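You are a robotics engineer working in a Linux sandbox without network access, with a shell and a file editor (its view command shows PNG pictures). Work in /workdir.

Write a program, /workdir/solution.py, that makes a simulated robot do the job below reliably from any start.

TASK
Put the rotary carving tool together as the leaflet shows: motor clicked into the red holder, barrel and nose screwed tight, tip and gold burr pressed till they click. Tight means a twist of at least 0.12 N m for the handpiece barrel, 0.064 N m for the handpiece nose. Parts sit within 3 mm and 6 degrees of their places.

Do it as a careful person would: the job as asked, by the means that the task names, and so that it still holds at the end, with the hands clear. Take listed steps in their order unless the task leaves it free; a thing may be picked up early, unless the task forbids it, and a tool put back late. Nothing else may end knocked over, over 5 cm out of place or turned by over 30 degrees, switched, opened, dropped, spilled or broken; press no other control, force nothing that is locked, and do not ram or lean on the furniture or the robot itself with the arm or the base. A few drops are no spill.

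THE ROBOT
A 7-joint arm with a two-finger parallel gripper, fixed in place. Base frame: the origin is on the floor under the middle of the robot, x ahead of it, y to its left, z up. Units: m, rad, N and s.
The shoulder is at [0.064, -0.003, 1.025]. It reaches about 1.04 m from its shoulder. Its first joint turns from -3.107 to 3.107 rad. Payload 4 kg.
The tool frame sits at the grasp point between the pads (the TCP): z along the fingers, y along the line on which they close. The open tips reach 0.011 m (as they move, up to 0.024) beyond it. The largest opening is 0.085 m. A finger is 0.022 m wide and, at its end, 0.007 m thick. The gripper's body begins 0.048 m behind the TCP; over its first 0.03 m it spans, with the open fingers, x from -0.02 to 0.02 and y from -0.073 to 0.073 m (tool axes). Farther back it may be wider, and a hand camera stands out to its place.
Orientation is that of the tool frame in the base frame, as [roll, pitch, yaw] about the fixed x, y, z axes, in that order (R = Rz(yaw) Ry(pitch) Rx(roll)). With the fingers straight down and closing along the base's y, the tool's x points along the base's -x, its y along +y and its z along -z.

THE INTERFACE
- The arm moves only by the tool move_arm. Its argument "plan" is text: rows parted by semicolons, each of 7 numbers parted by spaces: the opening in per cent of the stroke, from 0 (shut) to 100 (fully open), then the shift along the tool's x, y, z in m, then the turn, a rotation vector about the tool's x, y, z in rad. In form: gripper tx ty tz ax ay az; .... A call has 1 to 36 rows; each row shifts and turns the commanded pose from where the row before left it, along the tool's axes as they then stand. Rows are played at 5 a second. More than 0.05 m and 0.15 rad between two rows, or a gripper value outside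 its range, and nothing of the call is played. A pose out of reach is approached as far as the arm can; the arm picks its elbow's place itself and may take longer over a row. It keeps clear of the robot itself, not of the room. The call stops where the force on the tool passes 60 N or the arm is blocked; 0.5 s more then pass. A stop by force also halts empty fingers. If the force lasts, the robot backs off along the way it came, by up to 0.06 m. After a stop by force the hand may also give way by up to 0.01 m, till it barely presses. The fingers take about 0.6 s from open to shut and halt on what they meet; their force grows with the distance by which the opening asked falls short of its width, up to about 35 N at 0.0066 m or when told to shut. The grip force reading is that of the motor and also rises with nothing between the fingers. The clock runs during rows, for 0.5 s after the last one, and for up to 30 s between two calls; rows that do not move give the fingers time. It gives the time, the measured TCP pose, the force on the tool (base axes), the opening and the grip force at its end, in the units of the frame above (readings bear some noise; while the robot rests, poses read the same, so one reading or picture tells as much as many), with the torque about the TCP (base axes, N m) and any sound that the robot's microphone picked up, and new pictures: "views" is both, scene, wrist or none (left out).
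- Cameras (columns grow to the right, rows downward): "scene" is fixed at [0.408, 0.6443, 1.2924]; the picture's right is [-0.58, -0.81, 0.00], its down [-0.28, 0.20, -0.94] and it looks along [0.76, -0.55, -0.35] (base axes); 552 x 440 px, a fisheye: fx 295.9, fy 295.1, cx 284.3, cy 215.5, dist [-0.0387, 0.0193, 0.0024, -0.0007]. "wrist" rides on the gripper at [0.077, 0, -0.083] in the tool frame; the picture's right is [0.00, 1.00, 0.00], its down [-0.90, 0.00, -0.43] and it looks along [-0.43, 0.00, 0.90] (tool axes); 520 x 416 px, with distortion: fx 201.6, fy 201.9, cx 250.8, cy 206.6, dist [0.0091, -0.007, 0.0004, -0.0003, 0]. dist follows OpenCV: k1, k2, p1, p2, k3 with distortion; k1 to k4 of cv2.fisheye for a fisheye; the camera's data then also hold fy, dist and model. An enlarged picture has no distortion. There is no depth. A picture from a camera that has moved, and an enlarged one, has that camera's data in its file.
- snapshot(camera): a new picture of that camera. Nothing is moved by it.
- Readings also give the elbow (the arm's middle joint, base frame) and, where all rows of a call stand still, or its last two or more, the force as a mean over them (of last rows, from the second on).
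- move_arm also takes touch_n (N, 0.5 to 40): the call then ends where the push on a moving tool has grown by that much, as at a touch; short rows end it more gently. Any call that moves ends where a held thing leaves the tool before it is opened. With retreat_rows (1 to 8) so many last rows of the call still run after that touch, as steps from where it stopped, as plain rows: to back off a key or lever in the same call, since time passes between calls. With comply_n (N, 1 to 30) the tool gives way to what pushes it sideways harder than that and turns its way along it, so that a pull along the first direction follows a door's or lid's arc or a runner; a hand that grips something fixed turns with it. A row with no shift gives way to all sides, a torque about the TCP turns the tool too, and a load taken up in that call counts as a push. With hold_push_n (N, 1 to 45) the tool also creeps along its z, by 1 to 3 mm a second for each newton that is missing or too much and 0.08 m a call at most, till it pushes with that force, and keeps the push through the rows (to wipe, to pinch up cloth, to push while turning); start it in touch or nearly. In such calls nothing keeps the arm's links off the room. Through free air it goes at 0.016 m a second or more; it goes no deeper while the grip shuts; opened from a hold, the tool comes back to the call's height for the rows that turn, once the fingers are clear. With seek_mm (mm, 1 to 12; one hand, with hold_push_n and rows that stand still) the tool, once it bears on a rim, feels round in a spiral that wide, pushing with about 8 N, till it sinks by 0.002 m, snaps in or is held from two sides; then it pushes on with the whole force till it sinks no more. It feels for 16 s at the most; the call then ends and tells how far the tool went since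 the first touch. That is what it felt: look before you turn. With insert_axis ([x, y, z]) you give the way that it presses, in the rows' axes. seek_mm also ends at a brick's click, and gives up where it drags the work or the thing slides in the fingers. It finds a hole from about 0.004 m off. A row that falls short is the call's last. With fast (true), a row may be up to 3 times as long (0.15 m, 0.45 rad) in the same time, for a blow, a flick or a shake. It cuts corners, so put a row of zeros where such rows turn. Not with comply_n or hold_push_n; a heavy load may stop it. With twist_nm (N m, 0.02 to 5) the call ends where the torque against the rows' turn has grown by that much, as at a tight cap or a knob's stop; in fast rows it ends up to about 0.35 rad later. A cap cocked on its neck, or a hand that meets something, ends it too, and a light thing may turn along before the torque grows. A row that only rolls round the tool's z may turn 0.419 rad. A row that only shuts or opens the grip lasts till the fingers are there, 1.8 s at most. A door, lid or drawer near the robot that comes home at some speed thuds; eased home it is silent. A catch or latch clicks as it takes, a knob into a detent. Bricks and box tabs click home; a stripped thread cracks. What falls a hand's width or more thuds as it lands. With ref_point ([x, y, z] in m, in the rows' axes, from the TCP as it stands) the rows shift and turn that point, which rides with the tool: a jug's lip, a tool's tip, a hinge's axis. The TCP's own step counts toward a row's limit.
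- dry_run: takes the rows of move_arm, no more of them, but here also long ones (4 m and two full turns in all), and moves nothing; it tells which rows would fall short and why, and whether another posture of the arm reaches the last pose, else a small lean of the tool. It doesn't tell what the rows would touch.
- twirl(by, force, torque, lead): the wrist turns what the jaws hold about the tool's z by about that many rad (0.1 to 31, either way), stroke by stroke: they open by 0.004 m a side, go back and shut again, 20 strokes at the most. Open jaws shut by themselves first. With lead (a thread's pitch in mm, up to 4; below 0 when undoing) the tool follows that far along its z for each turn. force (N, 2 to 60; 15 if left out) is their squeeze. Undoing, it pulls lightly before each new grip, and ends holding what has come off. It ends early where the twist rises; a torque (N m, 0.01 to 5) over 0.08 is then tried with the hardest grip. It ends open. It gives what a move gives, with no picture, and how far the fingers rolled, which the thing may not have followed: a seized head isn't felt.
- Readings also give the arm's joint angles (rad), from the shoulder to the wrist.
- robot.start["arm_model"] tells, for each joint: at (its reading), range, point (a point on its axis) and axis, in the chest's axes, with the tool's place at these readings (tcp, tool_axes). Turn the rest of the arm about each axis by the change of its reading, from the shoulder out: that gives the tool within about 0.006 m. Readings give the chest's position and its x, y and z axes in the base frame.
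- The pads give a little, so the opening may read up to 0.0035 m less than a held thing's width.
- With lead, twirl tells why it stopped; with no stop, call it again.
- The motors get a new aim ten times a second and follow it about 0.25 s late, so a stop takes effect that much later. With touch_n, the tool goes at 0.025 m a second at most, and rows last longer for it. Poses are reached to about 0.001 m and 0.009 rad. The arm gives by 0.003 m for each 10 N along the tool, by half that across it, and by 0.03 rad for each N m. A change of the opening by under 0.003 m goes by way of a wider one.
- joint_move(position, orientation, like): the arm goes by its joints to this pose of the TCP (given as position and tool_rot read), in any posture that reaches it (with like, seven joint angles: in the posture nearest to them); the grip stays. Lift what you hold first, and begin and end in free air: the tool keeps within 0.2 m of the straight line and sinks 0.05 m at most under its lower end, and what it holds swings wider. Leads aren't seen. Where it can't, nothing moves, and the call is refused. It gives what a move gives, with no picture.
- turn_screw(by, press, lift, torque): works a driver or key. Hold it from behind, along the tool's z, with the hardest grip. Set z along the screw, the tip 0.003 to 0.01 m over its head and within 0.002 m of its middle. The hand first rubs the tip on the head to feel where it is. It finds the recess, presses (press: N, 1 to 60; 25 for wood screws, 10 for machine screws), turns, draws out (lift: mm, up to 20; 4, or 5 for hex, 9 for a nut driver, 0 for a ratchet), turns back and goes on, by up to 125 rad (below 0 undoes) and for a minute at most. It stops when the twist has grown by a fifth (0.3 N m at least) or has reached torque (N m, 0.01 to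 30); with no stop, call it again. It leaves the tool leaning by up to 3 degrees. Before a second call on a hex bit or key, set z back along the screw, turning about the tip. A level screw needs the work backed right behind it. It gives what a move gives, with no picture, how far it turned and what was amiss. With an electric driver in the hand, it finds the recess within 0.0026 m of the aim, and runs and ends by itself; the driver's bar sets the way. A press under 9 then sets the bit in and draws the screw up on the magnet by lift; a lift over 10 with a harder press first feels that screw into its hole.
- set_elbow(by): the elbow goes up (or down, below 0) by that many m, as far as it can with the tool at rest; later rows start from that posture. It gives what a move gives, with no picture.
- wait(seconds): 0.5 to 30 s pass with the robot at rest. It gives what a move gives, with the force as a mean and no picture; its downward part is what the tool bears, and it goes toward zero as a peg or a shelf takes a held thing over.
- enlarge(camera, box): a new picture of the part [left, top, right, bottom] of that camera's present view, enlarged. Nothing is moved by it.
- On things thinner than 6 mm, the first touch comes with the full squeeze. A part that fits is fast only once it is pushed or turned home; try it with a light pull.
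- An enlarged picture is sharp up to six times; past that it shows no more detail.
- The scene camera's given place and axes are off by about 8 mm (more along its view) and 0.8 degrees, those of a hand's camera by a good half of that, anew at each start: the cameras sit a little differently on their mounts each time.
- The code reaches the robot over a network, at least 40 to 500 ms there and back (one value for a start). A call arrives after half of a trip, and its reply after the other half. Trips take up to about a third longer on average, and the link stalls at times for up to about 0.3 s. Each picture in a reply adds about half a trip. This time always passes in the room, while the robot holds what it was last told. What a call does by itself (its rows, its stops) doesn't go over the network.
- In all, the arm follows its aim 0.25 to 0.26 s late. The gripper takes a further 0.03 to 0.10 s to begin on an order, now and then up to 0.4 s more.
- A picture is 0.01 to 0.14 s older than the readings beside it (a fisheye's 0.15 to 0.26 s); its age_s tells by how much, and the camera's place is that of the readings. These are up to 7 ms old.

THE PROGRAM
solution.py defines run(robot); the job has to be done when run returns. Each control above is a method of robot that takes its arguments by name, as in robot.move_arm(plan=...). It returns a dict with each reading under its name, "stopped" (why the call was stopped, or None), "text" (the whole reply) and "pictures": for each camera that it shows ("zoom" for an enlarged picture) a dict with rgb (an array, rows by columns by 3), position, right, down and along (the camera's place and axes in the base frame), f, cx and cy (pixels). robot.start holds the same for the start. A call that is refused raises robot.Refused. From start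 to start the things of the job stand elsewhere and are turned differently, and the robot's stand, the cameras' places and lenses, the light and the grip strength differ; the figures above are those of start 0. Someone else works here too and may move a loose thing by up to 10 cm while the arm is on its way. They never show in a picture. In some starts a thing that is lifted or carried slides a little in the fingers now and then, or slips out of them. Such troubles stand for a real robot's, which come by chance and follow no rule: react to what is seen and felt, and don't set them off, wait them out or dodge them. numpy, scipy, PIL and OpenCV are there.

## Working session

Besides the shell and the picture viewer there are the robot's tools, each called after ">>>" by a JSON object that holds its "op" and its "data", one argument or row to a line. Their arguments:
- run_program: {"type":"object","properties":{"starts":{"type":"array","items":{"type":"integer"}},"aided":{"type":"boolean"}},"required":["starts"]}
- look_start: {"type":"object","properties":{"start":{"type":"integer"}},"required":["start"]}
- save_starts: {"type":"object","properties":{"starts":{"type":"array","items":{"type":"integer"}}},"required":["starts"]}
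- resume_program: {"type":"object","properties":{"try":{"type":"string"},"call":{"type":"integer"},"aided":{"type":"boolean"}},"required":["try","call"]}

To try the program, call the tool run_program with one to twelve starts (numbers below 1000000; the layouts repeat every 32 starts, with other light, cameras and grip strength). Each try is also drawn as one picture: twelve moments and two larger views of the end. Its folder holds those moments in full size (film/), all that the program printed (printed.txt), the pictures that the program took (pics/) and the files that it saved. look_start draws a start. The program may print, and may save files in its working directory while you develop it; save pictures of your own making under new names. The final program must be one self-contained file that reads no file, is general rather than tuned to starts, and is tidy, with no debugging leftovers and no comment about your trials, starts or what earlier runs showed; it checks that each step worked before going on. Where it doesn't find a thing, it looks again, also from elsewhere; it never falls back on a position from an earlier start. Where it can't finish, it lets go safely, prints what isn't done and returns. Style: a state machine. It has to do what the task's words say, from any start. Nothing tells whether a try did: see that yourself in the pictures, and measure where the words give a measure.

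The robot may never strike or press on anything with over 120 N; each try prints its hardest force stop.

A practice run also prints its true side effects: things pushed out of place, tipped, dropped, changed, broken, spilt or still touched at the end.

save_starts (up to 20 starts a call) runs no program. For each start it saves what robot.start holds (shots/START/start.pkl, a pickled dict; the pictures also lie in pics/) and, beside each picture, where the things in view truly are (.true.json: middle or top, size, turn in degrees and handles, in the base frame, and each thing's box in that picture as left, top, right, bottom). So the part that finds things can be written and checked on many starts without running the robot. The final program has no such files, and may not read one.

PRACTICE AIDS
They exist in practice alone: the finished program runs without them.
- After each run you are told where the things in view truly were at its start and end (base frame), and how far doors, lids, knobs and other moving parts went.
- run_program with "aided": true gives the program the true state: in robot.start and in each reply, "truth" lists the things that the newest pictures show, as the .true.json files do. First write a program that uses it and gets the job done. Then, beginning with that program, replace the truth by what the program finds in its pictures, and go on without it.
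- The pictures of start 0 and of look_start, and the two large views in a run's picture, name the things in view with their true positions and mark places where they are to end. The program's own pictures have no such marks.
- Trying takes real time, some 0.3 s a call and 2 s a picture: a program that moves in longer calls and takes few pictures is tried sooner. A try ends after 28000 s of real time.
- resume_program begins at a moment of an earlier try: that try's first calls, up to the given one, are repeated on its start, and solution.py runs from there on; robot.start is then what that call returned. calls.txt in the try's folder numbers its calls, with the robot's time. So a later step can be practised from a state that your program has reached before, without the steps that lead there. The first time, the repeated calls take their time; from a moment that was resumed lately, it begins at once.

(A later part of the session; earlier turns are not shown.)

```bash
cd /workdir && ls && ls dev src && wc -l src/* && cat dev/mk.sh && cat dev/hook.py
```

```text
dev
final.py
pics
runs
shots
solution.py
src
start0
dev:
ba0.py
ba1.py
base.py
cal0_cam.npy
cal0_read.npy
collect.py
crops.py
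crops2.py
drift.py
drop.py
e1.py
e2.py
hook.py
hunt.py
lib.py
look1.py
mk.sh
mont.py
pr.sh
prof.py
prof2.py
prof3.py
res.py
show.py
stat.py
t1.py
t10.py
t11.py
t12.py
t13.py
t14.py
t15.py
t16.py
t17.py
t18.py
t19.py
t2.py
t20.py
t21.py
t22.py
t3.py
t4.py
t5.py
t6.py
t7.py
t8.py
t9.py
tune.py
vis.py
x.py

src:
a_geom.py
b_shapes.py
c_view.py
d_arm.py
e_eye.py
f_find.py
g_scene.py
h_job.py
  122 src/a_geom.py
  271 src/b_shapes.py
  185 src/c_view.py
  151 src/d_arm.py
   61 src/e_eye.py
  204 src/f_find.py
  202 src/g_scene.py
  465 src/h_job.py
 1661 total
cd /workdir; cat src/[a-h]_*.py > final.py; if [ "$1" = final ]; then cp final.py solution.py; else cat final.py dev/hook.py $@ > solution.py; fi; python3 -c "exec(open('/workdir/solution.py').read())"


# ---- development hooks
import pickle, time, traceback, zlib
np.set_printoptions(suppress=True, linewidth=200, precision=2)
LOG = []; NOW = {'job': None, 'state': '', 'truth': {}}
TRUE = dict(zip([p.name for p in PARTS], ['handpiece motor', 'drive coupling', 'collet spindle', 'handpiece barrel', 'ribbed lock ring', 'handpiece nose', 'nose tip', 'gold ball burr']))
def say(*a):
    with open('log.txt', 'a') as f: print(*a, file=f)
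_vi = View.__init__
def _view(self, picture, tool, width, mount, subject):
    _vi(self, picture, tool, width, mount, subject); j = NOW['job']; self.id = len(LOG)
    pic = {k: picture[k] for k in ('f', 'cx', 'cy')}; pic['png'] = cv2.imencode('.png', picture['rgb'])[1]
    LOG.append(dict(subject=subject, pic=pic, tool=(tool.p, tool.R), width=width, mount=(mount.p, mount.R), state=NOW['state'], part=j.part.name,
                    held=j.held and (j.held.p, j.held.R), truth=dict(NOW['truth']), fits=[]))
View.__init__ = _view
def _truth(reply):
    for t in reply.get('truth') or []: NOW['truth'][t['name']] = t
_en = Eye.enlarge
def _enlarge(self, middle, zoom):
    size = np.round(self.size / zoom); corner = np.round(np.clip(middle - size / 2, 0, self.size - size))
    r = self.robot.enlarge(camera='wrist', box=[int(v) for v in (*corner, *(corner + size))]); _truth(r); return r['pictures']['zoom']
Eye.enlarge = _enlarge
SH = {id(v): k for k, v in list(globals().items()) if isinstance(v, (Shape, Panel))}
_rf = refine
def refine(shape, views, pose, *a, **k):
    out = _rf(shape, views, pose, *a, **k)
    if NOW['state'] not in ('survey', 'calibrate', 'find_holder', 'hunt'):
        j = NOW['job']; t = NOW['truth'].get(TRUE[j.part.name]); v = views[-1]; fl = k.get('floor', -math.inf)
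        LOG[v.id]['fits'].append((SH.get(id(shape)), out.p, out.R, fl))
        say('      fit', v.id, SH.get(id(shape)), 'moved(tool)', (out.p - pose.p) @ v.tool.R * 1e3, 'tilt', out.axis[:2] * 57.3, 'rel holder', (out.p - j.scene.holder.p) * 1e3, 'score %.2f' % agreement(shape, [v], out, fl),
            *(['| true err', (out.apply(UP * shape.height / 2) - t['centre']) * 1e3, 'tilt', t['tilt'], 'dyaw %.1f' % wrap(math.degrees(out.yaw) - t['yaw'], 60)] if t else []))
    return out
_fh = fit_held
def fit_held(shape, views, expected):
    pose, score = _fh(shape, views, expected); view = views[-1]; j = NOW['job']; t = NOW['truth'].get(TRUE[j.part.name])
    LOG[view.id]['fits'].append((SH.get(id(shape)), pose.p, pose.R, -math.inf))
    d = (pose.p - expected.p) @ view.tool.R * 1e3; r = turn_vector(pose.R @ expected.R.T) @ view.tool.R * 57.3
    say('      HELD', view.id, j.part.name, 'moved', d, 'turned', r, 'score %.2f' % score, *(['true slide', (t['centre'] - expected.apply(UP * shape.height / 2)) @ view.tool.R * 1e3, 'tilt', t['tilt']] if t else []))
    if np.linalg.norm(d) > 1.5: SEQ.append('SLID%.1f' % np.linalg.norm(d))
    return pose, score
_fs = fit_on_stack
def fit_on_stack(part, view, seat):
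    pose, score = _fs(part, view, seat)
    say('      STACK', part.name, (pose.p - seat.p) * 1e3, 'score %.2f' % score, 'fast', NOW['job'].fast)
    return pose, score
_pl = Arm.play
def _play(self, steps, **o):
    p0 = self.tool.p; self.heard, h = '', self.heard
    ok = _pl(self, steps, **o); j = NOW['job']
    if 'seek_mm' in o: SEQ.append('SEEK')
    if o or self.stopped or self.heard or (j.held and NOW['state'] == 'carry' and abs(self.width - j.part.width) > .002):
        say('      play', len(steps), {k: v for k, v in o.items() if k != 'insert_axis'}, 'went', (self.tool.p - p0) * 1e3, 'F', self.force, 'w %.4f' % self.width,
            *(['foot', (self.tool.apply(j.held.p) - j.scene.on_axis(j.part.seat).p) * 1e3] if j.held else []), self.stopped or '', self.heard)
    self.heard = h + self.heard
    return ok
Arm.play = _play
_tw = Arm.twirl
def _twirl(self, **o):
    p0 = self.tool.p; _tw(self, **o)
    say('      twirl', o, 'went', (self.tool.p - p0) * 1e3, [l for l in self.reply['text'].split('\n') if l.split(':')[0] not in ('position', 'tool_rot', 'grasp_force', 'joint angles', 'elbow', 'chest position', 'chest axes', 'pictures')])
Arm.twirl = _twirl
_up = Scene.update
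def _update(self, views, wanted):
    global OPT; OPT = []; t0 = time.process_time()
    out = _up(self, views, wanted); say('      update cpu %.0f' % (time.process_time() - t0))
    for p in PARTS:
        if p in self.built: continue
        t = NOW['truth'].get(TRUE[p.name]); q = self.places.get(p)
        say('      seen', p.name, q and q.p * 1e3, q and q.lies and 'LIES', np.array(sorted([o[0] * (-1 if o[2].lies else 1) for o in OPT if o[1] is p], key=abs)[::-1][:5]), *(['err', (q.apply(UP * p.shape.height / 2) - t['centre']) * 1e3, 'tilt', t['tilt']] if t and q else [t and (t['centre'], t['tilt'])]))
    say('      leaflet', self.leaflet.apply([0.0965, 0, 0]) * 1e3, NOW['truth'].get('carving tool leaflet', {}).get('centre'), 'block', self.block and self.block.p * 1e3, NOW['truth'].get('burr block', {}).get('centre'))
    return out
Scene.update = _update
_si = Scene.sightings
def _sightings(self, views, part):
    f = _si(self, views, part); OPT.extend(f); return f
Scene.sightings = _sightings
_fo = Arm.hang
def _hang(self, goal, h):
    ok = _fo(self, goal, h); say('      hang', ok, goal.p * 1e3, 'axis', goal.axis, 'j', np.array(self.reply['joint angles']), self.stopped or ''); return ok
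Arm.hang = _hang
def _loose(name):
    f = globals()[name]
    def g(shape, views, *a):
        t0 = time.process_time(); out = f(shape, views, *a); j = NOW['job']; t = NOW['truth'].get(TRUE[j.part.name])
        if NOW['state'] == 'hunt':
            for pose, sc in out if name == 'fit_standing' else [out]:
                say('     ', name, views[0].id, 'score %.2f col %.2f tilt %.0f z %.1f' % (sc, colour_fit(shape, views, pose, j.scene.table), math.degrees(pose.tilt), (pose.p[2] - j.scene.table) * 1e3), *(['err', (pose.apply(shape.middle) - t['centre']) * 1e3, t['tilt']] if t else []), 'cpu %.0f' % (time.process_time() - t0))
        return out
    globals()[name] = g
_loose('fit_fallen'); _loose('fit_standing')
def _state(name):
    f = getattr(Job, name)
    def g(self):
        NOW['state'] = name; a = self.arm
        say('%s %s t=%.0f' % (name.upper(), self.part.name, a.reply['t']), 'tool', a.tool.p * 1e3, 'j', np.array(a.reply['joint angles']), 'elb %.2f' % a.reply['elbow'][2], 'w %.4f' % a.width, 'table %.4f' % (self.scene.table if self.scene else 0), *(['stance', self.plan.stance.p * 1e3, 'lean %.2f' % (math.pi - self.plan.stance.tilt), self.plan.opening, self.plan.final] if name == 'grasp' else []))
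        SEQ.append({'approach': '|' + self.part.name + ('~' if self.scene and self.part in self.scene.places and self.scene.places[self.part].lies else ''), 'inspect': 'INSP', 'recover': 'LOST', 'make_room': '', 'hunt': 'HUNT' if self.spots else ''}.get(name, name[:3]))
        return f(self)
    setattr(Job, name, g)
SEQ = []
for _n in STATES_ if 'STATES_' in globals() else 'find_holder calibrate touch put_back survey approach grasp carry align insert press screw release verify recover finish set_down make_room draw_out inspect hunt'.split():
    if hasattr(Job, _n): _state(_n)
def run(robot):
    job = NOW['job'] = Job(robot); t0 = time.process_time()
    try: job.run()
    except Exception: say(traceback.format_exc()); print(traceback.format_exc()[-600:])
    print(' '.join(filter(None, SEQ[5:])).replace('gra car ali ins', '*').replace(' rel ver', '.'), 'cpu %.0f' % (time.process_time() - t0))
    s = job.scene
    pickle.dump(dict(log=LOG, mount=(job.eye.mount.p, job.eye.mount.R), holder=s and (s.holder.p, s.holder.R)), open('d.pkl', 'wb'))
```

```bash
cd /workdir && cat src/a_geom.py src/b_shapes.py src/c_view.py
```

```text
"""Assemble the rotary carving tool in its red holder, in the order of the leaflet.

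Every part is known by its turned profile.  The profile's edges are matched to enlarged
pictures of the hand camera, which is first calibrated on the holder.  A state machine
then takes each part through look, grasp, carry, insert, fasten and verify.
Units are m, rad and N; the profiles are written in mm.
"""
import collections
import contextlib
import copy
import math
from dataclasses import dataclass

import cv2
import numpy as np
from scipy.spatial.transform import Rotation

MM = 0.001
UP = np.array([0.0, 0.0, 1.0])


# ---------------------------------------------------------------- geometry

def turn(vector):
    """Rotation matrix of a rotation vector."""
    return cv2.Rodrigues(np.asarray(vector, float))[0]


def turn_vector(matrix):
    return Rotation.from_matrix(matrix).as_rotvec()


def unit(vector):
    return vector / (np.linalg.norm(vector, axis=-1, keepdims=True) + 1e-12)


def wrap(angle, period=2 * math.pi):
    return (angle + period / 2) % period - period / 2


def swing(source, goal):
    """Shortest rotation vector that takes one unit vector to another."""
    axis = np.cross(source, goal)
    return unit(axis) * math.atan2(np.linalg.norm(axis), source @ goal)


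def grid(*axes):
    return np.stack(np.meshgrid(*axes, indexing='ij'), -1).reshape(-1, len(axes))


def span(half, step):
    count = int(round(half / step))
    return np.arange(-count, count + 1) * step


class Pose:
    """A rigid placement: position p and rotation matrix R."""

    def __init__(self, p, R=None):
        self.p = np.array(p, float)
        self.R = np.eye(3) if R is None else np.array(R, float)

    def __mul__(self, other):
        return Pose(self.apply(other.p), self.R @ other.R)

    def inverse(self):
        return Pose(-self.R.T @ self.p, self.R.T)

    def apply(self, points):
        return np.asarray(points, float) @ self.R.T + self.p

    def local(self, points):
        return (np.asarray(points, float) - self.p) @ self.R

    def shifted(self, offset):
        return Pose(self.p + offset, self.R)

    def turned(self, vector, pivot=None):
        Q = turn(vector)
        pivot = self.p if pivot is None else pivot
        return Pose(pivot + Q @ (self.p - pivot), Q @ self.R)

    @property
    def axis(self):
        return self.R[:, 2]

    @property
    def tilt(self):
        return math.acos(np.clip(self.R[2, 2], -1, 1))

    @property
    def yaw(self):
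        return math.atan2(self.R[1, 0], self.R[0, 0])

    @property
    def lies(self):
        """Whether the z axis is far from the vertical."""
        return abs(self.R[2, 2]) < 0.8

    @property
    def heading(self):
        """The way that the z axis points if it lies."""
        return math.atan2(self.R[1, 2], self.R[0, 2]) if self.lies else 0.0


def upright(point, yaw=0.0):
    return Pose(point, turn([0, 0, yaw]))


FINGERS_DOWN = np.diag([-1.0, 1.0, -1.0])


def hand_down(yaw, lean=0.0):
    """Tool rotation with the camera looking along `yaw` and the fingers leaning that way."""
    return turn([0, 0, yaw]) @ turn([0, -lean, 0]) @ FINGERS_DOWN


def split_hand(R):
    """Inverse of hand_down for any lean: (yaw, lean vector in the base frame)."""
    lean = swing(-UP, R[:, 2])
    flat = turn(-lean) @ R @ FINGERS_DOWN
    return math.atan2(flat[1, 0], flat[0, 0]), lean


# ---------------------------------------------------------------- shapes

def circle_edge(centre, radius, count):
    angle = (np.arange(count) + 0.5) * 2 * math.pi / count
    out = np.stack([np.cos(angle), np.sin(angle), 0 * angle], 1)
    return centre + radius * out, np.cross(UP, out)


def line_edge(start, end, count):
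    part = (np.arange(count)[:, None] + 0.7) / (count + 0.4)
    return start + (end - start) * part, np.tile(unit(end - start), (count, 1))


def hexagon(radius, height, phase):
    angle = phase + np.arange(7) * math.pi / 3
    return np.stack([radius * np.cos(angle), radius * np.sin(angle), 0 * angle + height], 1)


class Shape:
    """A solid of revolution about its z axis, with the foot at z = 0.

    profile: (radius, height) of the outline from the foot up; rims: (radius, height) of
    the circles that show as edges; marks: (colour, radius, height) of tell-tale bands;
    bore: radius of a hole that can be seen through.
    """

    def __init__(self, profile, rims, marks=(), bore=-1.0):
        self.bore = bore * MM
        self.profile = np.array(profile, float) * MM
        self.rims = np.array(rims, float).reshape(-1, 2) * MM
        self.marks = [(colour, r * MM, z * MM) for colour, r, z in marks]
        self.height = self.profile[-1, 1]
        self.radius = self.profile[:, 0].max()
        self.middle = UP * self.height / 2

    def radius_at(self, heights):
        levels = self.profile[:, 1] + np.arange(len(self.profile)) * 1e-9
        return np.interp(heights, levels, self.profile[:, 0], left=0, right=0)

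    def fallen(self, pitch=None):
        """Its pose on its side, at rest or pitched, with its middle over the origin and its top toward +x."""
        heights = np.linspace(0, self.height, 200)
        balance = np.average(heights, weights=self.radius_at(heights) ** 2)
        pitches = np.c_[span(0.25, 0.001) if pitch is None else [pitch]]
        radii, levels = self.profile.T
        lifts = (radii * np.cos(pitches) - (levels - balance) * np.sin(pitches)).max(1)
        R = turn([0, math.pi / 2 - pitches[lifts.argmin(), 0], 0])
        return Pose([-(R @ self.middle)[0], 0, lifts.min() - balance * R[2, 2]], R)

    def hides(self, points, eye, margin=-0.15 * MM):
        """Which of the points (own frame) the solid hides from the eye."""
        way = unit(eye - points)
        nearest = -((points - self.middle) * way).sum(1)
        reach = math.hypot(self.radius, self.height / 2) + MM
        steps = np.maximum(nearest[:, None] + span(reach, MM), 0.8 * MM)
        ray = points[:, None] + way[:, None] * steps[..., None]
        radius, out = self.radius_at(ray[..., 2]), np.hypot(ray[..., 0], ray[..., 1])
        return ((out < radius + margin) & (out > self.bore - margin) & (radius > 0)).any(1)

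    def contours(self, eye, gap):
        """The lines along which the side turns away from the eye."""
        away, bearing = math.hypot(eye[0], eye[1]), math.atan2(eye[1], eye[0])
        found = []
        for (r0, z0), (r1, z1) in zip(self.profile[:-1], self.profile[1:]):
            if z1 - z0 < 1.5 * MM:
                continue
            cosine = (r0 + (r1 - r0) / (z1 - z0) * (eye[2] - z0)) / max(away, 1e-6)
            if abs(cosine) > 0.95:
                continue
            count = max(1, round((z1 - z0) * away / np.linalg.norm(eye) / gap))
            for angle in (bearing + math.acos(cosine), bearing - math.acos(cosine)):
                out = np.array([math.cos(angle), math.sin(angle), 0])
                found.append(line_edge(r0 * out + z0 * UP, r1 * out + z1 * UP, count))
        return found

    def extras(self, eye, gap):
        return []

    def surface(self):
        heights = np.linspace(0.1 * MM, self.height - 0.1 * MM, 2 + round(self.height / (5 * MM)))
        return np.concatenate([circle_edge(z * UP, self.radius_at(z), 12)[0] for z in heights])

    def edges(self, eye):
        """Points and tangents (own frame) of all edges that the eye can see."""
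        gap = float(np.clip(math.sqrt(self.radius * self.height) / 16, 0.7 * MM, 1.8 * MM))
        found = self.contours(eye, gap) + self.extras(eye, gap)
        found += [circle_edge(z * UP, r, max(18, round(5.5 * r / gap))) for r, z in self.rims]
        points, tangents = (np.concatenate(column) for column in zip(*found))
        seen = ~self.hides(points, eye)
        return points[seen], tangents[seen]


class KeyedMotor(Shape):
    """The motor with the edges of its hexagonal foot; a flat faces along its x."""

    def contours(self, eye, gap):
        return [(points, tangents) for points, tangents in super().contours(eye, gap)
                if points[0, 2] > 20 * MM]

    def extras(self, eye, gap):
        corners = hexagon(13.72 * MM, 1.8 * MM, math.pi / 6)
        facing = [(eye - a) @ (a + b) > 0 for a, b in zip(corners[:-1], corners[1:])]
        found = []
        for k in range(6):
            if facing[k]:
                found.append(line_edge(corners[k], corners[k + 1], 10))
            if facing[k] or facing[k - 1]:
                found.append(line_edge(corners[k], corners[k] + UP * 17 * MM, 10))
        return found


class BallBurr(Shape):
    BALL, RADIUS = 47 * MM, 4.97 * MM

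    def extras(self, eye, gap):
        points, tangents = circle_edge(np.zeros(3), self.RADIUS, 30)
        facing = turn(swing(UP, unit(eye - self.BALL * UP)))
        return [(points @ facing.T + self.BALL * UP, tangents @ facing.T)]


class Holder(Shape):
    """The red holder; its x is the plate's long side and faces a flat of the socket."""

    def contours(self, eye, gap):
        return []

    def extras(self, eye, gap):
        corners = hexagon(14.25 * MM, self.height, math.pi / 6)
        socket = [line_edge(a, b, 9) for a, b in zip(corners[:-1], corners[1:])]
        bolts = [circle_edge(np.array([x, y, 14.75]) * MM, 4.35 * MM, 14)
                 for x in (-38, 38) for y in (-22, 22)]
        return socket + bolts


class Panel:
    """A thing that is known by one rectangular face: a corner and two sides, in mm."""

    def __init__(self, corner, side, other):
        self.corner, self.side, self.other = (np.array(v, float) * MM for v in (corner, side, other))
        self.height = self.corner[2] + self.other[2]

    def edges(self, eye):
        corners = [self.corner + a * self.side + b * self.other
                   for a, b in ((0, 0), (1, 0), (1, 1), (0, 1), (0, 0))]
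        found = [line_edge(a, b, 40) for a, b in zip(corners[:-1], corners[1:])]
        return tuple(np.concatenate(column) for column in zip(*found))

    def surface(self):
        shares = grid(np.linspace(0, 1, 29), np.linspace(0, 1, 15))
        return self.corner + shares @ [self.side, self.other]


HOLDER = Holder([(22.4, 0), (22.4, 33)], [(22.4, 33)])
PLATE = Panel((-46, -30, 14), (92, 0, 0), (0, 60, 0))
BLOCK = Panel((-58, -22, 20), (116, 0, 0), (0, 44, 0))
BLOCK_PITCH = 40 * MM       # from the middle hole to the outer ones
LEAFLET = Panel((0, -210, 2), (0, 420, 0), (190, 0, 262))

MOTOR_FORM = ([(11.8, 0), (11.8, 1.4), (12.6, 20), (13.7, 20), (13.7, 58), (13.9, 58), (13.9, 62),
               (9, 62), (9, 68.2), (8.2, 69), (2.5, 69), (2.5, 78), (1.6, 79)],
              [(13.9, 58.1), (13.85, 61.8), (8.95, 62), (8.25, 69), (2.5, 69.1), (1.65, 79)],
              [('dark', 13.7, 28), ('dark', 13.7, 40), ('dark', 13.7, 52)])
MOTOR = Shape(*MOTOR_FORM)
KEYED_MOTOR = KeyedMotor(*MOTOR_FORM)
COUPLING = Shape([(6.4, 0), (6.4, 19.6), (6, 20)], [(6.35, 0.4), (6.37, 19.6), (3.3, 20)],
                 [('cream', 4.8, 20), ('cream', 6.4, 15)])
SPINDLE = Shape([(2.5, 0), (2.5, 9), (6.5, 9), (6.5, 15), (5, 15), (5, 24), (6.6, 24),
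                 (6.6, 29), (3.55, 32.3), (3.55, 76.5), (3.2, 77)],
                [(6.6, 10.3), (6.55, 13.7), (6.6, 25.4), (6.6, 28.3), (3.2, 76.9), (2.45, 77)],
                [('gold', 6.5, 12), ('gold', 6.5, 26.8)])
BARREL = Shape([(13.8, 0), (13.8, 9.4), (10.6, 10), (10.6, 39.7), (8.95, 40.5), (8.95, 47.3), (8.2, 48)],
               [(13.8, 0.5), (13.75, 9.3), (10.6, 10.2), (10.5, 39.8), (8.2, 48), (6.95, 48)],
               [('dark', 13.8, 5), ('light', 10.6, 22), ('light', 10.6, 32)])
RING = Shape([(13.5, 0), (13.5, 28), (12.9, 29)], [(13.45, 0.7), (12.95, 28.9), (11.4, 29), (11.05, 0.35)],
             [('dark', 13.5, 8), ('dark', 13.5, 16), ('dark', 13.5, 24)], bore=11.05)
NOSE = Shape([(12.8, 0), (12.8, 8.5), (10.4, 15.5), (7.65, 46), (5, 46), (5, 50)],
             [(12.8, 0.1), (7.55, 46), (5, 50), (3.9, 50)],
             [('dark', 12.8, 5), ('dark', 9.9, 22), ('dark', 8.4, 38)])
TIP = Shape([(7.55, 0), (7.55, 8), (5.6, 10)], [(7.6, 0.15), (7.6, 8), (5.6, 10), (3.95, 10)])
BURR = BallBurr([(0.9, 0), (1.45, 0.6), (1.45, 42.2), (3.2, 43.2), (4.4, 44.6), (4.9, 46), (5, 47),
                 (4.9, 48), (4.4, 49.4), (3.2, 50.8), (0.1, 52)], [(1.45, 0.6)],
                [('gold', 4.6, 49), ('gold', 3.2, 50.8)])
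TAPER_BURR = Shape([(4.5, 0), (4.5, 58)], [])


@dataclass(eq=False)
class Part:
    """One step of the leaflet.  Heights are those of the part's foot above the table."""

    name: str
    shape: Shape
    fastening: str          # 'slide', 'click' or 'screw'
    seat: float             # height when it is home
    entry: float            # height at which it first comes near what is built
    play: float             # how far above the seat it rests before it is pressed or screwed
    grip: float             # the fingertips' height above the foot
    hold: float             # how far from the foot it can be pinched
    width: float            # between the fingers
    stored: float = 0.0     # height at which it stands ready
    sunk: float = -1.0      # how much of it is hidden when it is home
    torque: float = 0.0

    @property
    def keyed(self):
        """The shape with the edges that tell how it is turned."""
        return KEYED_MOTOR if self.shape is MOTOR else self.shape


PARTS = [
    Part('motor', MOTOR, 'click', 0.012, 0.033, 0.004, 0.029, 0.056, 0.0276, sunk=0.022),
    Part('coupling', COUPLING, 'slide', 0.081, 0.091, 0.0, 0.005, 0.017, 0.0127),
    Part('spindle', SPINDLE, 'slide', 0.0925, 0.101, 0.0, 0.036, 0.070, 0.0070, stored=0.011, sunk=0.009),
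    Part('barrel', BARREL, 'screw', 0.074, 0.1695, 0.0032, 0.029, 0.038, 0.0214, torque=0.18),
    Part('lock ring', RING, 'slide', 0.0845, 0.1695, 0.0, 0.018, 0.026, 0.0272),
    Part('nose', NOSE, 'screw', 0.114, 0.1695, 0.0034, 0.003, 0.009, 0.0257, torque=0.10),
    Part('tip', TIP, 'click', 0.160, 0.1695, 0.001, 0.002, 0.008, 0.0150),
    Part('gold burr', BURR, 'click', 0.149, 0.170, 0.003, 0.035, 0.048, 0.0100, stored=0.004, sunk=0.024),
]


def stack_height(parts):
    """Height over the table of the holder with these parts in it."""
    return max([HOLDER.height] + [part.seat + part.shape.height for part in parts])


# ---------------------------------------------------------------- the hand's own shape

STROKE = 0.085
PAD_HALF = 0.011            # half the width of a pad
PAD_PIVOT = 5 * MM          # back from the fingertips; here the pads cross the part's axis


def finger_reach(width):
    """How far the fingertips stand beyond the TCP at this opening."""
    return math.sqrt(0.0571 ** 2 - (width / 2 - 0.0049) ** 2) - 0.0328


def hand_boxes(width):
    """Boxes (low corner, high corner; tool frame) of the fingers and the palm."""
    tip, inner = finger_reach(width), width / 2
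    finger = [((-PAD_HALF, inner, tip - 0.038), (PAD_HALF, inner + 0.0075, tip)),
              ((-0.008, inner + 0.007, tip - 0.038), (0.008, inner + 0.016, tip - 0.003)),
              ((-0.014, inner + 0.001, tip - 0.056), (0.014, inner + 0.030, tip - 0.035)),
              ((-0.020, 0.006 + inner / 2, -0.078), (0.020, 0.050 + 0.55 * inner, tip - 0.046))]
    boxes = []
    for (x0, y0, z0), (x1, y1, z1) in finger:
        boxes += [((x0, y0, z0), (x1, y1, z1)), ((x0, -y1, z0), (x1, -y0, z1))]
    return np.array(boxes + [((-0.020, -0.045, -0.078), (0.020, 0.045, -0.048))])


WRIST_BOXES = np.array([((-0.062, -0.048, -0.150), (0.045, 0.048, -0.075)),
                        ((-0.050, -0.050, -0.360), (0.050, 0.050, -0.150)),
                        ((0.040, -0.022, -0.125), (0.102, 0.022, -0.070)),
                        ((0.040, -0.048, -0.180), (0.078, 0.048, -0.135))])


def boxes_hide(boxes, points, eye):
    """Which points lie behind one of the boxes as seen from the eye (all in one frame)."""
    way = points - eye
    way = np.where(np.abs(way) < 1e-9, 1e-9, way)[:, None, None]
    ends = (boxes[None] - eye) / way
    enter, leave = ends.min(2).max(2), ends.max(2).min(2)
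    return ((enter < leave) & (enter < 1) & (leave > 0)).any(1)


def box_distance(boxes, points):
    """Distance from each point to the nearest box."""
    outside = np.maximum(boxes[None, :, 0] - points[:, None], points[:, None] - boxes[None, :, 1])
    return np.linalg.norm(np.maximum(outside, 0), axis=2).min(1)


# ---------------------------------------------------------------- pictures

class View:
    """An undistorted picture of the hand camera, with the state of the hand at that time."""

    BINS = 12               # edge directions

    def __init__(self, picture, tool, width, mount, subject):
        self.rgb = picture['rgb']
        self.size = np.array(self.rgb.shape[1::-1])
        self.focal = picture['f']
        self.centre = np.array([picture['cx'], picture['cy']])
        self.tool, self.width = tool, width
        self.camera = tool * mount
        self.scale = self.pixel_size(subject)
        self.image = cv2.GaussianBlur(12 * np.sqrt(self.rgb.astype(np.float32) + 4), (0, 0), 0.9)
        dx, dy = (cv2.Sobel(self.image, cv2.CV_32F, *d, scale=0.125) for d in ((1, 0), (0, 1)))
        xx, yy, xy = (dx * dx).sum(2), (dy * dy).sum(2), (dx * dy).sum(2)
        self.slope = np.sqrt((xx + yy + np.hypot(xx - yy, 2 * xy)) / 2)
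        self.direction = np.arctan2(2 * xy, xx - yy) / 2
        self.grain = max(0.5, float(np.percentile(self.slope, 40)))
        self.maps = {}

    def project(self, points):
        seen = self.camera.local(points)
        return seen[..., :2] / np.maximum(seen[..., 2:], 0.01) * self.focal + self.centre

    def ray(self, pixels):
        flat = (np.asarray(pixels, float) - self.centre) / self.focal
        return np.concatenate([flat, np.ones_like(flat[..., :1])], -1) @ self.camera.R.T

    def pixel_size(self, point):
        return max(self.camera.local(point)[2], 0.01) / self.focal

    def shows(self, points, border=4):
        """Which points are inside the picture and not behind the fingers."""
        pixels = self.project(points)
        inside = ((pixels > border) & (pixels < self.size - 1 - border)).all(-1)
        boxes = hand_boxes(self.width) + np.array([[-0.8], [0.8]]) * MM
        return inside & ~boxes_hide(boxes, self.tool.local(points), self.tool.local(self.camera.p))

    def colours(self, points):
        pixels = np.clip(np.rint(self.project(points)), 0, self.size - 1).astype(int)
        return (self.image[pixels[..., 1], pixels[..., 0]] / 12) ** 2 - 4

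    def since(self, earlier, level):
        """This view with only those edges that the earlier one did not show; the table is at `level`."""
        rays = self.ray(np.indices(self.size).T)
        points = self.camera.p + rays * (level - self.camera.p[2]) / np.minimum(rays[..., 2:], -0.01)
        old = cv2.remap(cv2.dilate(earlier.slope, np.ones((5, 5), np.uint8)),
                        earlier.project(points).astype(np.float32), None, cv2.INTER_LINEAR, borderValue=99)
        view = copy.copy(self)
        view.slope, view.maps = self.slope * (self.slope > 1.5 * old), {}
        return view

    def normals(self, points, tangents):
        pixels = self.project(points)
        along = unit(self.project(points + 0.1 * MM * tangents) - pixels)
        return pixels, np.stack([along[:, 1], -along[:, 0]], 1)

    def edge_map(self, slack):
        """Per edge direction and pixel: how near such an edge is, beyond the usual clutter."""
        slack = max(1, round(slack))
        if slack not in self.maps:
            y, x = np.indices(self.slope.shape, np.float32)
            cos, sin = np.cos(self.direction), np.sin(self.direction)
            ridge = np.ones(self.slope.shape, bool)
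            for side in (-1, 1):
                ridge &= self.slope >= cv2.remap(self.slope, x + side * cos, y + side * sin, cv2.INTER_LINEAR)
            strength = ridge * np.clip((self.slope / self.grain - 1.8) / 2.7, 0, 1)
            disc = cv2.getStructuringElement(cv2.MORPH_ELLIPSE, (2 * slack + 1,) * 2)
            layers = np.zeros((self.BINS, self.size[1] + 2, self.size[0] + 2), np.float32)
            for k in range(self.BINS):
                off = np.abs(wrap(self.direction - k * math.pi / self.BINS, math.pi))
                near = cv2.dilate(strength * np.clip(2.2 - off / 0.2, 0, 1).astype(np.float32), disc)
                near = cv2.GaussianBlur(near.astype(np.float32), (0, 0), 0.45 * slack)
                layers[k, 1:-1, 1:-1] = near - 0.7 * cv2.blur(near, (12 * slack + 1,) * 2)
            self.maps = dict([*self.maps.items()][-1:] + [(slack, layers)])
        return self.maps[slack]

    def support(self, points, tangents, offsets, slack):
        """Summed edge evidence for the points at each of the offsets; slack is in m."""
        layers = self.edge_map(slack / self.scale)
        normal = self.normals(points, tangents)[1]
        layer = np.rint(np.arctan2(normal[:, 1], normal[:, 0]) / math.pi * self.BINS).astype(int) % self.BINS
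        seen = (self.camera.local(points)[None] + (offsets @ self.camera.R)[:, None]).astype(np.float32)
        scale = self.focal / np.maximum(seen[..., 2], 0.01)
        x, y = (np.clip(seen[..., k] * scale + self.centre[k] + 1.5, 0, self.size[k] + 1).astype(int)
                for k in (0, 1))
        return layers[layer, y, x].sum(1)

    def snap(self, points, tangents, reach):
        """The nearest strong edge within `reach` pixels across each point: pixel, normal, weight."""
        pixels, normal = self.normals(points, tangents)
        along = np.stack([-normal[:, 1], normal[:, 0]], 1)
        steps = span(math.ceil(reach) + 1.5, 0.5)
        line = pixels[:, None] + normal[:, None] * steps[:, None]
        profile = sum(cv2.remap(self.image, (line + side * along[:, None]).astype(np.float32), None,
                                cv2.INTER_LINEAR, borderMode=cv2.BORDER_REPLICATE)
                      for side in (-1.5, 0, 1.5))
        slope, steps = np.linalg.norm(profile[:, 4:] - profile[:, :-4], axis=2) / 6, steps[2:-2]
        peak = (slope[:, 1:-1] >= slope[:, :-2]) & (slope[:, 1:-1] >= slope[:, 2:])
        merit = peak * np.sqrt(slope[:, 1:-1]) * np.exp(-0.5 * (steps[1:-1] / (0.7 * reach)) ** 2)
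        best, row = merit.argmax(1) + 1, np.arange(len(points))
        before, top, after = (slope[row, best + k] for k in (-1, 0, 1))
        offset = steps[best] + 0.25 * (before - after) / np.minimum(before - 2 * top + after, -1e-6)
        weight = peak.any(1) * np.clip((top / self.grain - 1.2) / 4, 0, 1)
        return pixels + normal * np.where(weight > 0, offset, 0)[:, None], normal, weight


# ---------------------------------------------------------------- matching shapes to pictures

def visible_edges(shape, pose, view, floor=-math.inf):
    """The shape's edges that the view shows, above the height `floor`, in the base frame."""
    points, tangents = shape.edges(pose.local(view.camera.p))
    points, tangents = pose.apply(points), tangents @ pose.R.T
    keep = view.shows(points) & (points[:, 2] > floor)
    return points[keep], tangents[keep]


def search(shape, views, poses, offsets, slack, floor=-math.inf):
    """Try each pose at each offset; returns the best placement and its share of matched edges."""
    best = (poses[0], -math.inf)
    for pose in poses:
        total, count = np.zeros(len(offsets)), 0
        for view in views:
            points, tangents = visible_edges(shape, pose, view, floor)
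            if len(points):
                total += view.support(points, tangents, offsets, slack)
                count += len(points)
        if total.max() / (count + 10) > best[1]:
            best = (pose.shifted(offsets[total.argmax()]), total.max() / (count + 10))
    return best


def solve(residuals, sigmas, guess, rounds=4):
    """Robust Gauss-Newton on residuals in pixels, with a prior of width `sigmas` around zero."""
    x = guess / sigmas
    for _ in range(rounds):
        r = residuals(x * sigmas)
        J = np.stack([(residuals((x + 1e-3 * e) * sigmas) - r) / 1e-3 for e in np.eye(len(x))], 1)
        w = 1 / (1 + (r / 0.8) ** 2)
        x -= np.linalg.solve(J.T @ (J * w[:, None]) + np.eye(len(x)), J.T @ (w * r) + x)
    return x * sigmas


def refine(shape, views, pose, sigmas, reaches=(1.2, 0.8, 0.5, 0.35), axes=np.eye(3),
           floor=-math.inf, prior=None, pivot=None):
    """Fit the pose to the edges.

    sigmas: freedom to shift along and to turn about the `axes` (six numbers), around `prior`;
    reaches: how far (mm) to look for edges in each round; pivot: the point that it turns about.
    """
    prior = prior or pose
    sigmas = np.maximum(np.array(sigmas, float), 1e-6)
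    middle = shape.middle if pivot is None else prior.local(pivot)
    for reach in reaches:
        matches = []
        for view in views:
            points, tangents = visible_edges(shape, pose, view, floor)
            if len(points):
                pixels = max(1.5, reach * MM / view.pixel_size(pose.p))
                matches.append((view, pose.local(points), *view.snap(points, tangents, pixels)))
        if not matches:
            break
        so_far = np.r_[(pose.apply(middle) - prior.apply(middle)) @ axes,
                       turn_vector(pose.R @ prior.R.T) @ axes]

        def place(x):
            return prior.turned(axes @ x[3:], prior.apply(middle)).shifted(axes @ x[:3])

        def residuals(x):
            trial = place(x)
            return np.concatenate([((view.project(trial.apply(points)) - found) * normal).sum(1) * weight
                                   for view, points, found, normal, weight in matches])

        pose = place(solve(residuals, sigmas, so_far))
    return pose


def agreement(shape, views, pose, floor=-math.inf, slack=0.5 * MM):
    """Share of the shape's visible edges that the pictures show at this pose."""
    return search(shape, views, [pose], np.zeros((1, 3)), slack, floor)[1]
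```

```bash
cd /workdir && cat src/d_arm.py src/e_eye.py
```

```text
# ---------------------------------------------------------------- arm

class Arm:
    """Moves the tool to poses of the base frame and keeps the latest readings."""

    ROLL_LIMIT = 2.85       # of the last joint, with a margin
    REACH = 0.722           # from the shoulder to the wrist, with the elbow still bent
    WRIST = 0.3095          # from the TCP back to the wrist
    UPPER_ARM, FOREARM = 0.421, 0.314
    ROW_TURN = 0.14

    def __init__(self, robot):
        self.robot = robot
        self.opening = STROKE
        self.heard = ''
        self.aim = None
        self.take(robot.start)
        model = robot.start['arm_model']
        chest = np.array(robot.start['chest position'])
        self.shoulder = chest + [*model['point'][0][:2], model['point'][1][2]]

    def take(self, reply):
        self.reply = reply
        self.stopped = reply['stopped']
        self.tool = Pose(reply['position'], Rotation.from_euler('xyz', reply['tool_rot']).as_matrix())
        self.width = reply['gripper_width']
        self.roll = reply['joint angles'][6]
        self.force = np.array(reply.get('mean force', reply['ft_force']), float)
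        self.heard += ' '.join(line for line in reply['text'].split('\n') if line.startswith('heard'))
        if self.aim is None or np.linalg.norm(turn_vector(self.aim @ self.tool.R.T)) > 0.011:
            self.aim = self.tool.R

    def bearing(self, point):
        return math.atan2(point[1] - self.shoulder[1], point[0] - self.shoulder[0])

    def wrist(self, pose):
        """From the shoulder to the wrist with the tool at this pose."""
        return pose.p - self.WRIST * pose.axis - self.shoulder

    def stretch(self, pose):
        return np.linalg.norm(self.wrist(pose))

    def bend(self, pose):
        """Angle between forearm and tool at this pose, with the elbow up."""
        way, length = unit(self.wrist(pose)), self.stretch(pose)
        along = min((self.UPPER_ARM ** 2 - self.FOREARM ** 2 + length ** 2) / (2 * length), self.UPPER_ARM)
        elbow = way * along + unit(UP - way * way[2]) * math.sqrt(self.UPPER_ARM ** 2 - along ** 2)
        return math.acos(unit(way * length - elbow) @ pose.axis)

    def slant(self, pose):
        """How far the pose's yaw is from pointing straight away from the shoulder."""
        return wrap(split_hand(pose.R)[0] - self.bearing(pose.p))

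    def yaw_to(self, pose):
        """The change of yaw to this pose, the way round that the last joint allows."""
        change = split_hand(pose.R)[0] - split_hand(self.aim)[0]
        if self.tool.lies or pose.lies:
            return wrap(change)
        rough = wrap(self.slant(pose) - math.pi) - self.roll + self.bearing(pose.p) - self.bearing(self.tool.p)
        return rough + wrap(change - rough)

    def reaches(self, pose):
        """Whether the arm can take the pose; a level hand is to point slantwise outward, camera up."""
        if self.stretch(pose) > self.REACH:
            return False
        if not pose.lies:
            return abs(self.slant(pose)) > math.pi - self.ROLL_LIMIT
        return (pose.R[2, 0] > 0 and 0.6 < abs(self.slant(pose)) < 1.65
                and math.hypot(*self.wrist(pose)[:2]) > 0.31 and self.bend(pose) < 1.9)

    def effort(self, pose):
        """How awkward the pose is, and how far the wrist has to roll to get there."""
        return (2 * (math.pi - pose.tilt) + 0.04 * abs(self.yaw_to(pose))
                + 0.3 * pose.lies * abs(abs(self.slant(pose)) - 1.0))

    def within_reach(self, pose, height):
        """The pose raised to this height, and drawn toward the shoulder as far as needed."""
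        pose = pose.shifted(UP * (height - pose.p[2]))
        inward = unit((self.shoulder - pose.p) * [1, 1, 0])
        poses = [pose.shifted(inward * way) for way in np.arange(0, 0.2, 0.004)]
        return next((pose for pose in poses if self.stretch(pose) <= self.REACH), poses[-1])

    def play(self, steps, **options):
        """Play rows of (shift, turn) at the present opening; ends at the first stop."""
        percent = 100 * float(np.clip(self.opening / STROKE, 0, 1))
        for first in range(0, len(steps), 36):
            rows = steps[first:first + 36]
            for row in rows:
                self.aim = self.aim @ turn(row[3:])
            plan = '; '.join(' '.join('%.5f' % v for v in (percent, *row)) for row in rows)
            self.take(self.robot.move_arm(plan=plan, **options))
            if self.stopped:
                break
        return not self.stopped

    def move(self, goal, step=0.04, rest=0, **options):
        """Go in a straight line, rolling the way that the last joint allows."""
        yaw, lean = split_hand(self.aim)
        goal_yaw, goal_lean = split_hand(goal.R)
        change = wrap(goal_yaw - yaw)
        if abs(change) > 0.2:
            change = self.yaw_to(goal)
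        way = goal.p - self.tool.p
        angle = abs(change) + np.linalg.norm(goal_lean - lean)
        count = max(1, math.ceil(np.linalg.norm(way) / step), math.ceil(angle / self.ROW_TURN))
        weights = [1.0] if count == 1 else [0.4] + [1.0] * (count - 1) + [0.6]
        rows, R, done = [], self.aim, 0.0
        for weight in weights:
            share = weight / count
            done += share
            following = turn(lean + (goal_lean - lean) * done) @ hand_down(yaw + change * done)
            rows.append([*(R.T @ way * share), *turn_vector(R.T @ following)])
            R = following
        return self.play(rows + [[0] * 6] * rest, **options)

    def hang(self, pose, height):
        """Go to this height over the pose with its yaw but the fingers down, and put the elbow up."""
        if not self.move(self.within_reach(Pose(pose.p, hand_down(split_hand(pose.R)[0])), height)):
            return False
        with contextlib.suppress(self.robot.Refused):
            self.take(self.robot.set_elbow(by=0.3))
        return True

    def shift(self, offset, **options):
        return self.move(Pose(self.tool.p + offset, self.aim), **options)

    def settle(self, goal, point=(0, 0, 0), tolerance=0.4 * MM, tries=8):
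        """Correct until a point that rides with the tool lies where the goal puts it."""
        self.move(goal, step=0.02, rest=2)
        for _ in range(tries):
            error = goal.apply(point) - self.tool.apply(point)
            if math.hypot(error[0], error[1]) <= tolerance and abs(error[2]) <= 0.8 * MM:
                break
            self.shift(error, rest=2)
        return np.linalg.norm(goal.apply(point) - self.tool.apply(point)) < 2 * MM

    def grip(self, opening, rest=2):
        self.opening = opening
        self.play([[0] * 6] * (1 + rest))

    def push(self, force, seconds, **options):
        """Creep straight down until the tool pushes with this force."""
        rows = [[0] * 6] * int(np.clip(5 * seconds, 2, 36))
        down = [float(v) for v in self.tool.R.T @ -UP]
        return self.play(rows, hold_push_n=force, insert_axis=down, **options)

    def twirl(self, **options):
        self.take(self.robot.twirl(**options))
        self.aim, self.opening = self.tool.R, self.width


# ---------------------------------------------------------------- hand camera

class Eye:
    """The hand camera: its mount on the tool, and enlarged pictures of places."""

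    def __init__(self, robot, arm):
        self.robot, self.arm = robot, arm
        lens = robot.start['pictures']['wrist']
        self.size = np.array(lens['rgb'].shape[1::-1])
        self.focal, self.centre = lens['f'], np.array([lens['cx'], lens['cy']])
        u, _, vt = np.linalg.svd(np.stack([lens[k] for k in ('right', 'down', 'along')], 1))
        self.mount = arm.tool.inverse() * Pose(lens['position'], u @ vt)

    def enlarge(self, middle, zoom):
        size = np.round(self.size / zoom)
        corner = np.round(np.clip(middle - size / 2, 0, self.size - size))
        box = [int(v) for v in (*corner, *(corner + size))]
        return self.robot.enlarge(camera='wrist', box=box)['pictures']['zoom']

    def frame(self, points, margin):
        """Corners of the box of the plain picture around the points and a margin (m)."""
        seen = (self.arm.tool * self.mount).local(np.atleast_2d(points))
        depth = np.maximum(seen[:, 2:], 0.02)
        pixels = seen[:, :2] / depth * self.focal + self.centre
        border = margin * self.focal / depth
        return (np.clip((pixels - border).min(0), 0, self.size - 1),
                np.clip((pixels + border).max(0), 1, self.size))

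    def view(self, picture, points):
        return View(picture, self.arm.tool, self.arm.width, self.mount, np.atleast_2d(points).mean(0))

    def close_up(self, points, margin):
        """One picture, enlarged as far as still holds the points."""
        low, high = self.frame(points, margin)
        zoom = float(np.clip((self.size / np.maximum(high - low, 1)).min(), 1.25, 6))
        return self.view(self.enlarge((low + high) / 2, zoom), points)

    def mosaic(self, points, zoom):
        """Enlarged pictures of the region of the points, joined into one."""
        low, high = self.frame(points, 0)
        tile = self.size / zoom - 6
        counts = np.ceil((high - low) / tile).astype(int)
        centre = (self.centre - low) * zoom
        rgb = np.zeros((*np.ceil((high - low) * zoom).astype(int)[::-1], 3), np.uint8)
        for cell in grid(*(np.arange(count) for count in counts)):
            picture = self.enlarge(low + (cell + 0.5) * (high - low) / counts, zoom)
            scale = self.focal * zoom / picture['f']
            shift = centre - scale * np.array([picture['cx'], picture['cy']])
            cv2.warpAffine(picture['rgb'], np.c_[scale * np.eye(2), shift], rgb.shape[1::-1], rgb,
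                           cv2.INTER_CUBIC, cv2.BORDER_TRANSPARENT)
        return self.view({'rgb': rgb, 'f': self.focal * zoom, 'cx': centre[0], 'cy': centre[1]}, points)

    def pose_to_see(self, point, height, yaw, lean=0.0, aside=0.0, below=0.0):
        """Tool pose at this TCP height that has the point so many rad off the picture's middle."""
        R = hand_down(yaw, lean)
        sight = R @ self.mount.R @ [math.tan(aside), -math.tan(below), 1]
        offset = R @ self.mount.p
        camera = point + sight * (height + offset[2] - point[2]) / sight[2]
        return Pose(camera - offset, R)
```

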